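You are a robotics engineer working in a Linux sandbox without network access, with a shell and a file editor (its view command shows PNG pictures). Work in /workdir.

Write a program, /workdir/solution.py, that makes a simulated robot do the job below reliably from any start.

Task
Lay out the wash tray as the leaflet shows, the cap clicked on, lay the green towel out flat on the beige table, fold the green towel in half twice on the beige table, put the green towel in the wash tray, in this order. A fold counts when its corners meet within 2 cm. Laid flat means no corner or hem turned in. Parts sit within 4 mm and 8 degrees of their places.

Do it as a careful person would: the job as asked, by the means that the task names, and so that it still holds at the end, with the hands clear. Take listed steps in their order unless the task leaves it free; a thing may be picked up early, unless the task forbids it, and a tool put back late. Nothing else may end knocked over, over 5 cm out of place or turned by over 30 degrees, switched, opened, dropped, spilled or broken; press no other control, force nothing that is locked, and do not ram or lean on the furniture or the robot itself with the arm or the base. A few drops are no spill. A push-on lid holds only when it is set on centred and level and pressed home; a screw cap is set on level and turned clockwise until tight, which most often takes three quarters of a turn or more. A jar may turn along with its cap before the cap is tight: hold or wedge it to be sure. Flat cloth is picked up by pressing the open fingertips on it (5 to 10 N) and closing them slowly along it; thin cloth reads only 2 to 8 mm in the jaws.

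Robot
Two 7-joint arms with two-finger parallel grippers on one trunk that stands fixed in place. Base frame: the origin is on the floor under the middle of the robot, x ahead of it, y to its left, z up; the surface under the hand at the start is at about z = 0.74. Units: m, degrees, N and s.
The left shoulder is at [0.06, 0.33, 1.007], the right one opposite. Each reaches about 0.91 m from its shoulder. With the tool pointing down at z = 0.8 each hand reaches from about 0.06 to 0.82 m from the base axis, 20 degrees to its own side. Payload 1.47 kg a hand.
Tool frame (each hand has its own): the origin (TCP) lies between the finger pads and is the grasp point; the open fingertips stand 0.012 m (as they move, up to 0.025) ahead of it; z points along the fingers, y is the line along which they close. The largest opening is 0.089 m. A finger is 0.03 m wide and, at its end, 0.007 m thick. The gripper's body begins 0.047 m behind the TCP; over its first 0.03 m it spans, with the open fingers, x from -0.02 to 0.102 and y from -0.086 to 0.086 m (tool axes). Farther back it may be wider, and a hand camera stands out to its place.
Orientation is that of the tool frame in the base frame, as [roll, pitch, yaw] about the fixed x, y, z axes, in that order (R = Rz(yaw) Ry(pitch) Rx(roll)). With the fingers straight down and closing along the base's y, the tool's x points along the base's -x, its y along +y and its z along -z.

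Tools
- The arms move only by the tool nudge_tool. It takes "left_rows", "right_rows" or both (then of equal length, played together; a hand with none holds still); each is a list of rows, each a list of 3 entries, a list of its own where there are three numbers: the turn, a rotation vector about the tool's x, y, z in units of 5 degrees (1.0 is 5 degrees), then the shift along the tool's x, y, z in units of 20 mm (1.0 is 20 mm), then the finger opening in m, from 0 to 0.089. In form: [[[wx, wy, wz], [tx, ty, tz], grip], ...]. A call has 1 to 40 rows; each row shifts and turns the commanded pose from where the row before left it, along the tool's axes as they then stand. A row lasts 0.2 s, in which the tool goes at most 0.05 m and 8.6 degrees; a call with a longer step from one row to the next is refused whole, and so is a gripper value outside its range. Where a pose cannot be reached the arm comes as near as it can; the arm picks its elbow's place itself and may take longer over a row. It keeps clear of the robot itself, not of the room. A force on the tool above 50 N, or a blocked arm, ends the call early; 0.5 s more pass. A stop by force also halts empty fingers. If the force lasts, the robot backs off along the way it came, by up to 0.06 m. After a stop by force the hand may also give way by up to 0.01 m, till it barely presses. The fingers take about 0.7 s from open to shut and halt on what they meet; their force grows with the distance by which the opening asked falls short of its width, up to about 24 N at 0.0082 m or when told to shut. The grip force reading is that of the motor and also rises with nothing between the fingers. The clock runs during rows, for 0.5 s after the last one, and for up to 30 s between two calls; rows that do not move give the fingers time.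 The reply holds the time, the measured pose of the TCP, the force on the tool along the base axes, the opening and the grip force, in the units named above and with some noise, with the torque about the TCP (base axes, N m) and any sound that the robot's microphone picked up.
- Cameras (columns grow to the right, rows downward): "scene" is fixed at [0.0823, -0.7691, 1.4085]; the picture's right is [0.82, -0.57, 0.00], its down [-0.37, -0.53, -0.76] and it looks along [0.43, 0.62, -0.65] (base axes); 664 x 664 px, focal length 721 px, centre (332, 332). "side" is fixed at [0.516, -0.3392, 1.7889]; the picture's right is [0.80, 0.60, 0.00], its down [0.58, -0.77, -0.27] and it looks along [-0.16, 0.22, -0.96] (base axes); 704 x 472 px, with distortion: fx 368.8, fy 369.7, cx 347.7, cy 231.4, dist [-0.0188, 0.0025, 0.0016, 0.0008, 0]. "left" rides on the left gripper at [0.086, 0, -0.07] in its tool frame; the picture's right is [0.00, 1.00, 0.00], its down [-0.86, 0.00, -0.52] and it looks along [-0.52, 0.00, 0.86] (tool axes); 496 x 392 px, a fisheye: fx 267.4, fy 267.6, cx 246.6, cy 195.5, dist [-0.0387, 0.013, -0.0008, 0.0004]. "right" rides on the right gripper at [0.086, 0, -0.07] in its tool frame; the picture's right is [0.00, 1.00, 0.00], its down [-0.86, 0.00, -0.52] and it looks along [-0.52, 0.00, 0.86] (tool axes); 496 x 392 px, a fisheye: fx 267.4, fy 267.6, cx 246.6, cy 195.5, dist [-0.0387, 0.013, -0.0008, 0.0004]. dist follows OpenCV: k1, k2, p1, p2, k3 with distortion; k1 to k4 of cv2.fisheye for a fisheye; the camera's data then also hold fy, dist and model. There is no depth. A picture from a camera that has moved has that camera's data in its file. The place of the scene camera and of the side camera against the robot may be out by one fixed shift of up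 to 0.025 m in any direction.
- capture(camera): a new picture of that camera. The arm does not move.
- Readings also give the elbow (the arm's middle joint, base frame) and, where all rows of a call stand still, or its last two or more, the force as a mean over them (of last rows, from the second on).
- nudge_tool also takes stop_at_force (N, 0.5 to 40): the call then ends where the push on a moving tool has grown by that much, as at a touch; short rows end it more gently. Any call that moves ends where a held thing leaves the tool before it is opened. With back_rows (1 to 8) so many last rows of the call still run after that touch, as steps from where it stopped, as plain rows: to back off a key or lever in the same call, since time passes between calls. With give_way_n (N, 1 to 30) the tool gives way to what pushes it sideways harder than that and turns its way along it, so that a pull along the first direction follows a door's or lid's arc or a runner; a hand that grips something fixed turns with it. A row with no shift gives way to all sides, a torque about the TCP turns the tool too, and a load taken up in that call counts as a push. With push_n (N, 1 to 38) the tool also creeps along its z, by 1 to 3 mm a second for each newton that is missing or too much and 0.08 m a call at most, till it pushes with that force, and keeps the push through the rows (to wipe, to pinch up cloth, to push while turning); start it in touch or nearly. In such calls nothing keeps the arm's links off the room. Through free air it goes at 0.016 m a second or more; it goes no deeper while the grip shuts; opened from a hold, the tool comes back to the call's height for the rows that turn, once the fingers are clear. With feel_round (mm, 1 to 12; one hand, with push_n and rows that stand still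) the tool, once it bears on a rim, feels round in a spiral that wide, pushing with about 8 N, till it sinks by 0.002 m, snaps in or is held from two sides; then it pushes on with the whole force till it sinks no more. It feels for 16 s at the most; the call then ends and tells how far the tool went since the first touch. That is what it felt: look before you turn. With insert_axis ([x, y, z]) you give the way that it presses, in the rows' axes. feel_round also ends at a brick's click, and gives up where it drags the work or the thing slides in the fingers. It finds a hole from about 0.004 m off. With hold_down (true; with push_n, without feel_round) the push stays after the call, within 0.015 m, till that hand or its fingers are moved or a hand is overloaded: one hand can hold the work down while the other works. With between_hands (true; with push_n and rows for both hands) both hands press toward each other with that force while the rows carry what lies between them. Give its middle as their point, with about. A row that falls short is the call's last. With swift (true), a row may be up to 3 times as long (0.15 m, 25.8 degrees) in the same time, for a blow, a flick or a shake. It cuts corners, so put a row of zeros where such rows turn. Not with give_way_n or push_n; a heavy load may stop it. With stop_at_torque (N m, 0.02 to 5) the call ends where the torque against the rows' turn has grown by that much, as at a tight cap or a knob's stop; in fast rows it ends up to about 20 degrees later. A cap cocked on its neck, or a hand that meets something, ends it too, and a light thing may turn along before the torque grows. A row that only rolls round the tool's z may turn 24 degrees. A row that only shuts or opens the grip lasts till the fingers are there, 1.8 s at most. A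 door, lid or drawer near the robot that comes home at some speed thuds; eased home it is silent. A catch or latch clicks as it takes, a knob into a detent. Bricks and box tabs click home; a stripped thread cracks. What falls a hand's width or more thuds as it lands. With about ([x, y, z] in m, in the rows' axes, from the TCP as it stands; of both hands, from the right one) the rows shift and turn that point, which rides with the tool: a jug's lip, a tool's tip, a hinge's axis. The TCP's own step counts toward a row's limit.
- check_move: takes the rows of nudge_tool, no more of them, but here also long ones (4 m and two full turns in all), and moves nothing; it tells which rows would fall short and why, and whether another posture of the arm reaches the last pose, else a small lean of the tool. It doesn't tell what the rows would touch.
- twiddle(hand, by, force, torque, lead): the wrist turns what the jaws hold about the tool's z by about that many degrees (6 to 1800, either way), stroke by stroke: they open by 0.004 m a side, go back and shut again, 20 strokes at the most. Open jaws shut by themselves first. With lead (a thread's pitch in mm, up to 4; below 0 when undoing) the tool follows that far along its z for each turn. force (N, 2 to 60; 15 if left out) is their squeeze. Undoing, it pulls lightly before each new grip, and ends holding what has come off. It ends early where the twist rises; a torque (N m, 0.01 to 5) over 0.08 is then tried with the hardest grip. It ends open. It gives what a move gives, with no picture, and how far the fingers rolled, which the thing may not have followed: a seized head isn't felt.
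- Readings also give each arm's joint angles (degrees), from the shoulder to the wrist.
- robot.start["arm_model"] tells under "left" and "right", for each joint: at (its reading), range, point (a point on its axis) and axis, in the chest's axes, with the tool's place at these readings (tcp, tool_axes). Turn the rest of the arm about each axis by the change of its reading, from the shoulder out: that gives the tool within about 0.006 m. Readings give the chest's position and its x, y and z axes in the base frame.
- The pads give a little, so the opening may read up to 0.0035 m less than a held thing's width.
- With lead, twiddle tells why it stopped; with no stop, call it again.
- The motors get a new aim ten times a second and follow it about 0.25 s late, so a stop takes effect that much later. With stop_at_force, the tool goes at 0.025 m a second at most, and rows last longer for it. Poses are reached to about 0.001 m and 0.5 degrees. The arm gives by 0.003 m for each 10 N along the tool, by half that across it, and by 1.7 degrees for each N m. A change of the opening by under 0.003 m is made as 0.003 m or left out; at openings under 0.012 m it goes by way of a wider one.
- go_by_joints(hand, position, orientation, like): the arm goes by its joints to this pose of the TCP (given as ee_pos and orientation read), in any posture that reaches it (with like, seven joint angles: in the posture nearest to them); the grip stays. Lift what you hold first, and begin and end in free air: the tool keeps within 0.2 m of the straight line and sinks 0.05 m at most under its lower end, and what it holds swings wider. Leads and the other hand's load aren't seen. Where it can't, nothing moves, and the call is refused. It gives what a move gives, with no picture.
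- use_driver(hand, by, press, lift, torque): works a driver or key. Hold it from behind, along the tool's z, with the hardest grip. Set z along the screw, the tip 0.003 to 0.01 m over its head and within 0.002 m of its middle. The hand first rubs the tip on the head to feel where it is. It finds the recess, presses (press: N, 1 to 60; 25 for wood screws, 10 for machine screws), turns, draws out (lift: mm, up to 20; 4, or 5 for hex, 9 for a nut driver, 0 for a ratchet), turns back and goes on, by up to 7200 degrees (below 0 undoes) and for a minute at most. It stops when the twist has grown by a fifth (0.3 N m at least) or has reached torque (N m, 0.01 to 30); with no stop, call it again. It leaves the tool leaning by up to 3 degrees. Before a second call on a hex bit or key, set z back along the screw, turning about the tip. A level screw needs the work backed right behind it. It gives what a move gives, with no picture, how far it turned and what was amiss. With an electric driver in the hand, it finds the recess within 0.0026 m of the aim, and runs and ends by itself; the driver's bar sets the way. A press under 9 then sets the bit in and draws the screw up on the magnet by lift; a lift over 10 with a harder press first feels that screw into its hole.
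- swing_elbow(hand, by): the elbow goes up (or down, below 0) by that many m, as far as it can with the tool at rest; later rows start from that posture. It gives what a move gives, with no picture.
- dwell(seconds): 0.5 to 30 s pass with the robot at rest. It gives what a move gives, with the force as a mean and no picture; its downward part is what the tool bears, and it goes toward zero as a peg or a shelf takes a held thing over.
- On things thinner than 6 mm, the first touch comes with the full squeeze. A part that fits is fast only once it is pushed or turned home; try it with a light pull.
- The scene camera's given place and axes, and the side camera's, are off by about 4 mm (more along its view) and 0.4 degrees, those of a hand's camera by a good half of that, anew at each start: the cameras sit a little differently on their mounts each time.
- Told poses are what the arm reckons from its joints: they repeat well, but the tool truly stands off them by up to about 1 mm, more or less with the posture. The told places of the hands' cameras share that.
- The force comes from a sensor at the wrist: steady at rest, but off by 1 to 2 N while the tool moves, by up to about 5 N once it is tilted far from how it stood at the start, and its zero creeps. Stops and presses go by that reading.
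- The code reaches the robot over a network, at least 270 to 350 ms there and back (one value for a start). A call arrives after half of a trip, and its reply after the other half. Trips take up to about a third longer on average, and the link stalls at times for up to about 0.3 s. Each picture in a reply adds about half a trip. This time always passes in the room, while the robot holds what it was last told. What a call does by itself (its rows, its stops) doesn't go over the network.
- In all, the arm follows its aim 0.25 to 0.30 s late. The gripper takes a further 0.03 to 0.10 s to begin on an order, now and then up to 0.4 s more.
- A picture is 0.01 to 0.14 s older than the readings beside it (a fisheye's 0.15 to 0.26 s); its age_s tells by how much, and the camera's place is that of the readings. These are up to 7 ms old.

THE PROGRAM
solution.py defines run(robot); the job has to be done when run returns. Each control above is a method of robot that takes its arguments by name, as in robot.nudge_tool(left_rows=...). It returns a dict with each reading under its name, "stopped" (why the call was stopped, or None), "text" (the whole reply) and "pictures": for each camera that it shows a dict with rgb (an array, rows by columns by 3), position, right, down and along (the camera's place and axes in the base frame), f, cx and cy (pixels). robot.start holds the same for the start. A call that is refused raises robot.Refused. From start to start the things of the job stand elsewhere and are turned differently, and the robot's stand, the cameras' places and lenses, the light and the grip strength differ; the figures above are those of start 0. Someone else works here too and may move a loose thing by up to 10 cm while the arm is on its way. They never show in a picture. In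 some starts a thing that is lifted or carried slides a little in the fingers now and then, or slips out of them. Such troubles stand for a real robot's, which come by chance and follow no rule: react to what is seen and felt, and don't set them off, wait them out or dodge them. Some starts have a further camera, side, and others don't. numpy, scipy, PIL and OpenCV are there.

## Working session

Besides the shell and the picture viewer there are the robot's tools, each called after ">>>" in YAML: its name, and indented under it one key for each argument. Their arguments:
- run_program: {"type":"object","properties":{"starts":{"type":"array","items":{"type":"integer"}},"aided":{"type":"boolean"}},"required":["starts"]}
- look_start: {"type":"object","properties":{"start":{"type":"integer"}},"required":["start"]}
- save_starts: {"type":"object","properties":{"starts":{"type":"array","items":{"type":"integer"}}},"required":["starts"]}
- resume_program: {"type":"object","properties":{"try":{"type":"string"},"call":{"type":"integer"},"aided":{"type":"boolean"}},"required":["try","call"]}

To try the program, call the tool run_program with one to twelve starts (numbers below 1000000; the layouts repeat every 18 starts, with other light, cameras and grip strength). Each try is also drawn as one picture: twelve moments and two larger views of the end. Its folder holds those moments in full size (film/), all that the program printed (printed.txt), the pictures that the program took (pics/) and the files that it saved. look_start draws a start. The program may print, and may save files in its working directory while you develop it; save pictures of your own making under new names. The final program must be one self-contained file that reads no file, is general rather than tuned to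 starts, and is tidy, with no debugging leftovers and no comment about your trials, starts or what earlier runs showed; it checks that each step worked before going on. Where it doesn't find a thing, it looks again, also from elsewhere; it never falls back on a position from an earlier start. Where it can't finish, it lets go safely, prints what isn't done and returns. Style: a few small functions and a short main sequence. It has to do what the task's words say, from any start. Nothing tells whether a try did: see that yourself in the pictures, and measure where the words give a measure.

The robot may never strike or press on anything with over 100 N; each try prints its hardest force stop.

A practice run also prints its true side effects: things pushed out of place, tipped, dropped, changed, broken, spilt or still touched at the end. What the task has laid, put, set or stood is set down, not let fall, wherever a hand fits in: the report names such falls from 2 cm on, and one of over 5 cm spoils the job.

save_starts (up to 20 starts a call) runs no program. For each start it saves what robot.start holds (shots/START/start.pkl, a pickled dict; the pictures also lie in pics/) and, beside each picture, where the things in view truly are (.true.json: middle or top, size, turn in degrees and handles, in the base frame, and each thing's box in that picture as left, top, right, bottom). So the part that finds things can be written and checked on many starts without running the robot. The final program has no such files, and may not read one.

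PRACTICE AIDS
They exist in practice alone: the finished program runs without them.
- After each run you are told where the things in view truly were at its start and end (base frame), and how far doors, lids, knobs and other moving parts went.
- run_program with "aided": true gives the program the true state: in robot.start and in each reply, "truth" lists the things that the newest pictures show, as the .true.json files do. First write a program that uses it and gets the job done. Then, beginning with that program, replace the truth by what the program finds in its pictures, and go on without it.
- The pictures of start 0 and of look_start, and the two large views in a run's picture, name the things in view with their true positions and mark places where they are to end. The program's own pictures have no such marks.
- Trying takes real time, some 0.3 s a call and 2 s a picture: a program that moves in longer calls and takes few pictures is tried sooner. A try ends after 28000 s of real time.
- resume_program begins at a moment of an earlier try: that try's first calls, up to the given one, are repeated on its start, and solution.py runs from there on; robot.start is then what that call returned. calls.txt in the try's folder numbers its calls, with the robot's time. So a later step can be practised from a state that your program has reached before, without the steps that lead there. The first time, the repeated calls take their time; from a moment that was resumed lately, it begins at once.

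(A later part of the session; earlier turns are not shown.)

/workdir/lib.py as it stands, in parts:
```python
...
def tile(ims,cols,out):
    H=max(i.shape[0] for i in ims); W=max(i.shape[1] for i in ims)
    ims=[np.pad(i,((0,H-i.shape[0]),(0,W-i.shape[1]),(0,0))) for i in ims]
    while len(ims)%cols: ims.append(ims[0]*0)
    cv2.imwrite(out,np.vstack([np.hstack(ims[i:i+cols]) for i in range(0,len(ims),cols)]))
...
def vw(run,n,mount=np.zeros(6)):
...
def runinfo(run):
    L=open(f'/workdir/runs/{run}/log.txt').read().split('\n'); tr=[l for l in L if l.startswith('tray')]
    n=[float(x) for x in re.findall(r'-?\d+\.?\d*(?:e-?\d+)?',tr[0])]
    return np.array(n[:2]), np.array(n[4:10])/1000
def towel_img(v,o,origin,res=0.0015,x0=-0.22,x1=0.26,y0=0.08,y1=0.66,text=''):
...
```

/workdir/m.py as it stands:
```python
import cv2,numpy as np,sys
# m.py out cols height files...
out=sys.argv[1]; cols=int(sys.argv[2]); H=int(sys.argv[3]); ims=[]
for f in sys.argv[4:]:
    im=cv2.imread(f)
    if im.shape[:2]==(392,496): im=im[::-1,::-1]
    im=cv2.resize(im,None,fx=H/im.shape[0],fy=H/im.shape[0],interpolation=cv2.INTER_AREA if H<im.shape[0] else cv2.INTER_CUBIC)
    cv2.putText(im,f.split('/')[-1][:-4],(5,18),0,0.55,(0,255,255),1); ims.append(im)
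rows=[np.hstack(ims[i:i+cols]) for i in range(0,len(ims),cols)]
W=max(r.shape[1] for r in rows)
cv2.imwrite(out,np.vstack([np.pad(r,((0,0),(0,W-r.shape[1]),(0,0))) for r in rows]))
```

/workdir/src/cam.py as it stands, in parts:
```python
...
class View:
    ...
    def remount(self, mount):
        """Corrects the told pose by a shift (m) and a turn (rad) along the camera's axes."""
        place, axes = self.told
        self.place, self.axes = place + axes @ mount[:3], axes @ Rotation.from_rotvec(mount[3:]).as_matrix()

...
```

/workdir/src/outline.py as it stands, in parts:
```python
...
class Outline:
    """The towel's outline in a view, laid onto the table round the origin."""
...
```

View /workdir/v/a.png

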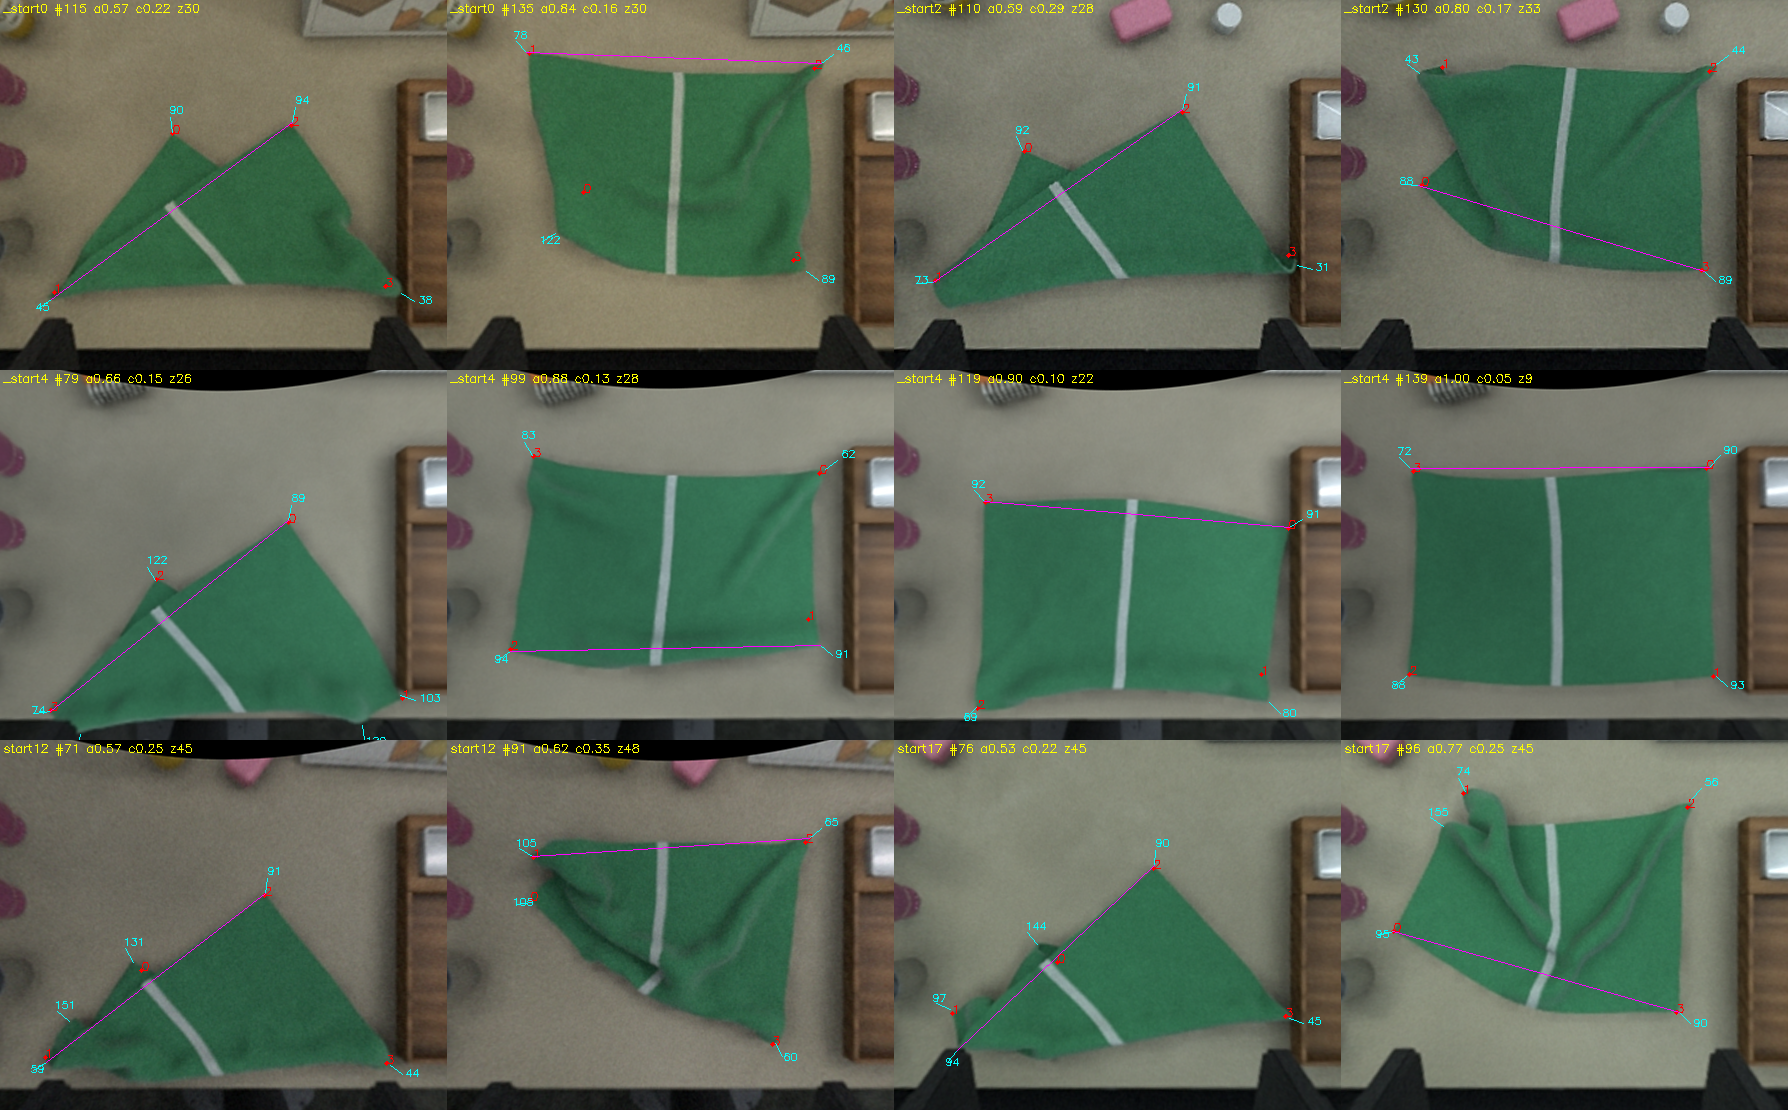

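```bash
cd /workdir; ls runs/016_start4/pics | grep png | tail -12 | tr '\n' ' '; ls runs/016_start17/pics | grep png | tail -12| tr '\n' ' '; python3 m.py v/a.png 5 280 $(ls runs/016_start4/pics/*_{left,right}.png | sort | tail -8) $(ls runs/016_start4/pics/*scene.png | tail -2) $(ls runs/016_start17/pics/*_{left,right}.png | sort | tail -8)  $(ls runs/016_start17/pics/*scene.png | tail -2)
cat > tails.py <<'EOF'
exec(open('lib.py').read())
ims=[]
for run in sys.argv[2:]:
    origin,mount=runinfo(run); L=open(f'runs/{run}/log.txt').read().split('\n')
    for l in L:
        m=re.match(r'  #(\d+) capture (left|right)',l)
        if m: n=int(m.group(1))
        if l.startswith('tail'):
            v=vw(run,n); v.remount(mount if v.hand=='right' else np.zeros(6)); o=Outline(v,origin)
            ims.append(towel_img(v,o,origin,0.002,text='%s #%d'%(run[-7:],n)))
tile(ims,int(sys.argv[1]),'v/b.png')
EOF
python3 tails.py 5 016_start{0,2,3,4,12,17}
```

```text
151_right.png 174_right.png 188_right.png 190_right.png 197_right.png 206_left.png 209_left.png 214_right.png 222_right.png 223_scene.png 227_right.png 228_scene.png 149_right.png 172_right.png 186_right.png 188_right.png 195_right.png 204_left.png 207_left.png 212_right.png 220_right.png 221_scene.png 225_right.png 226_scene.png 
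```

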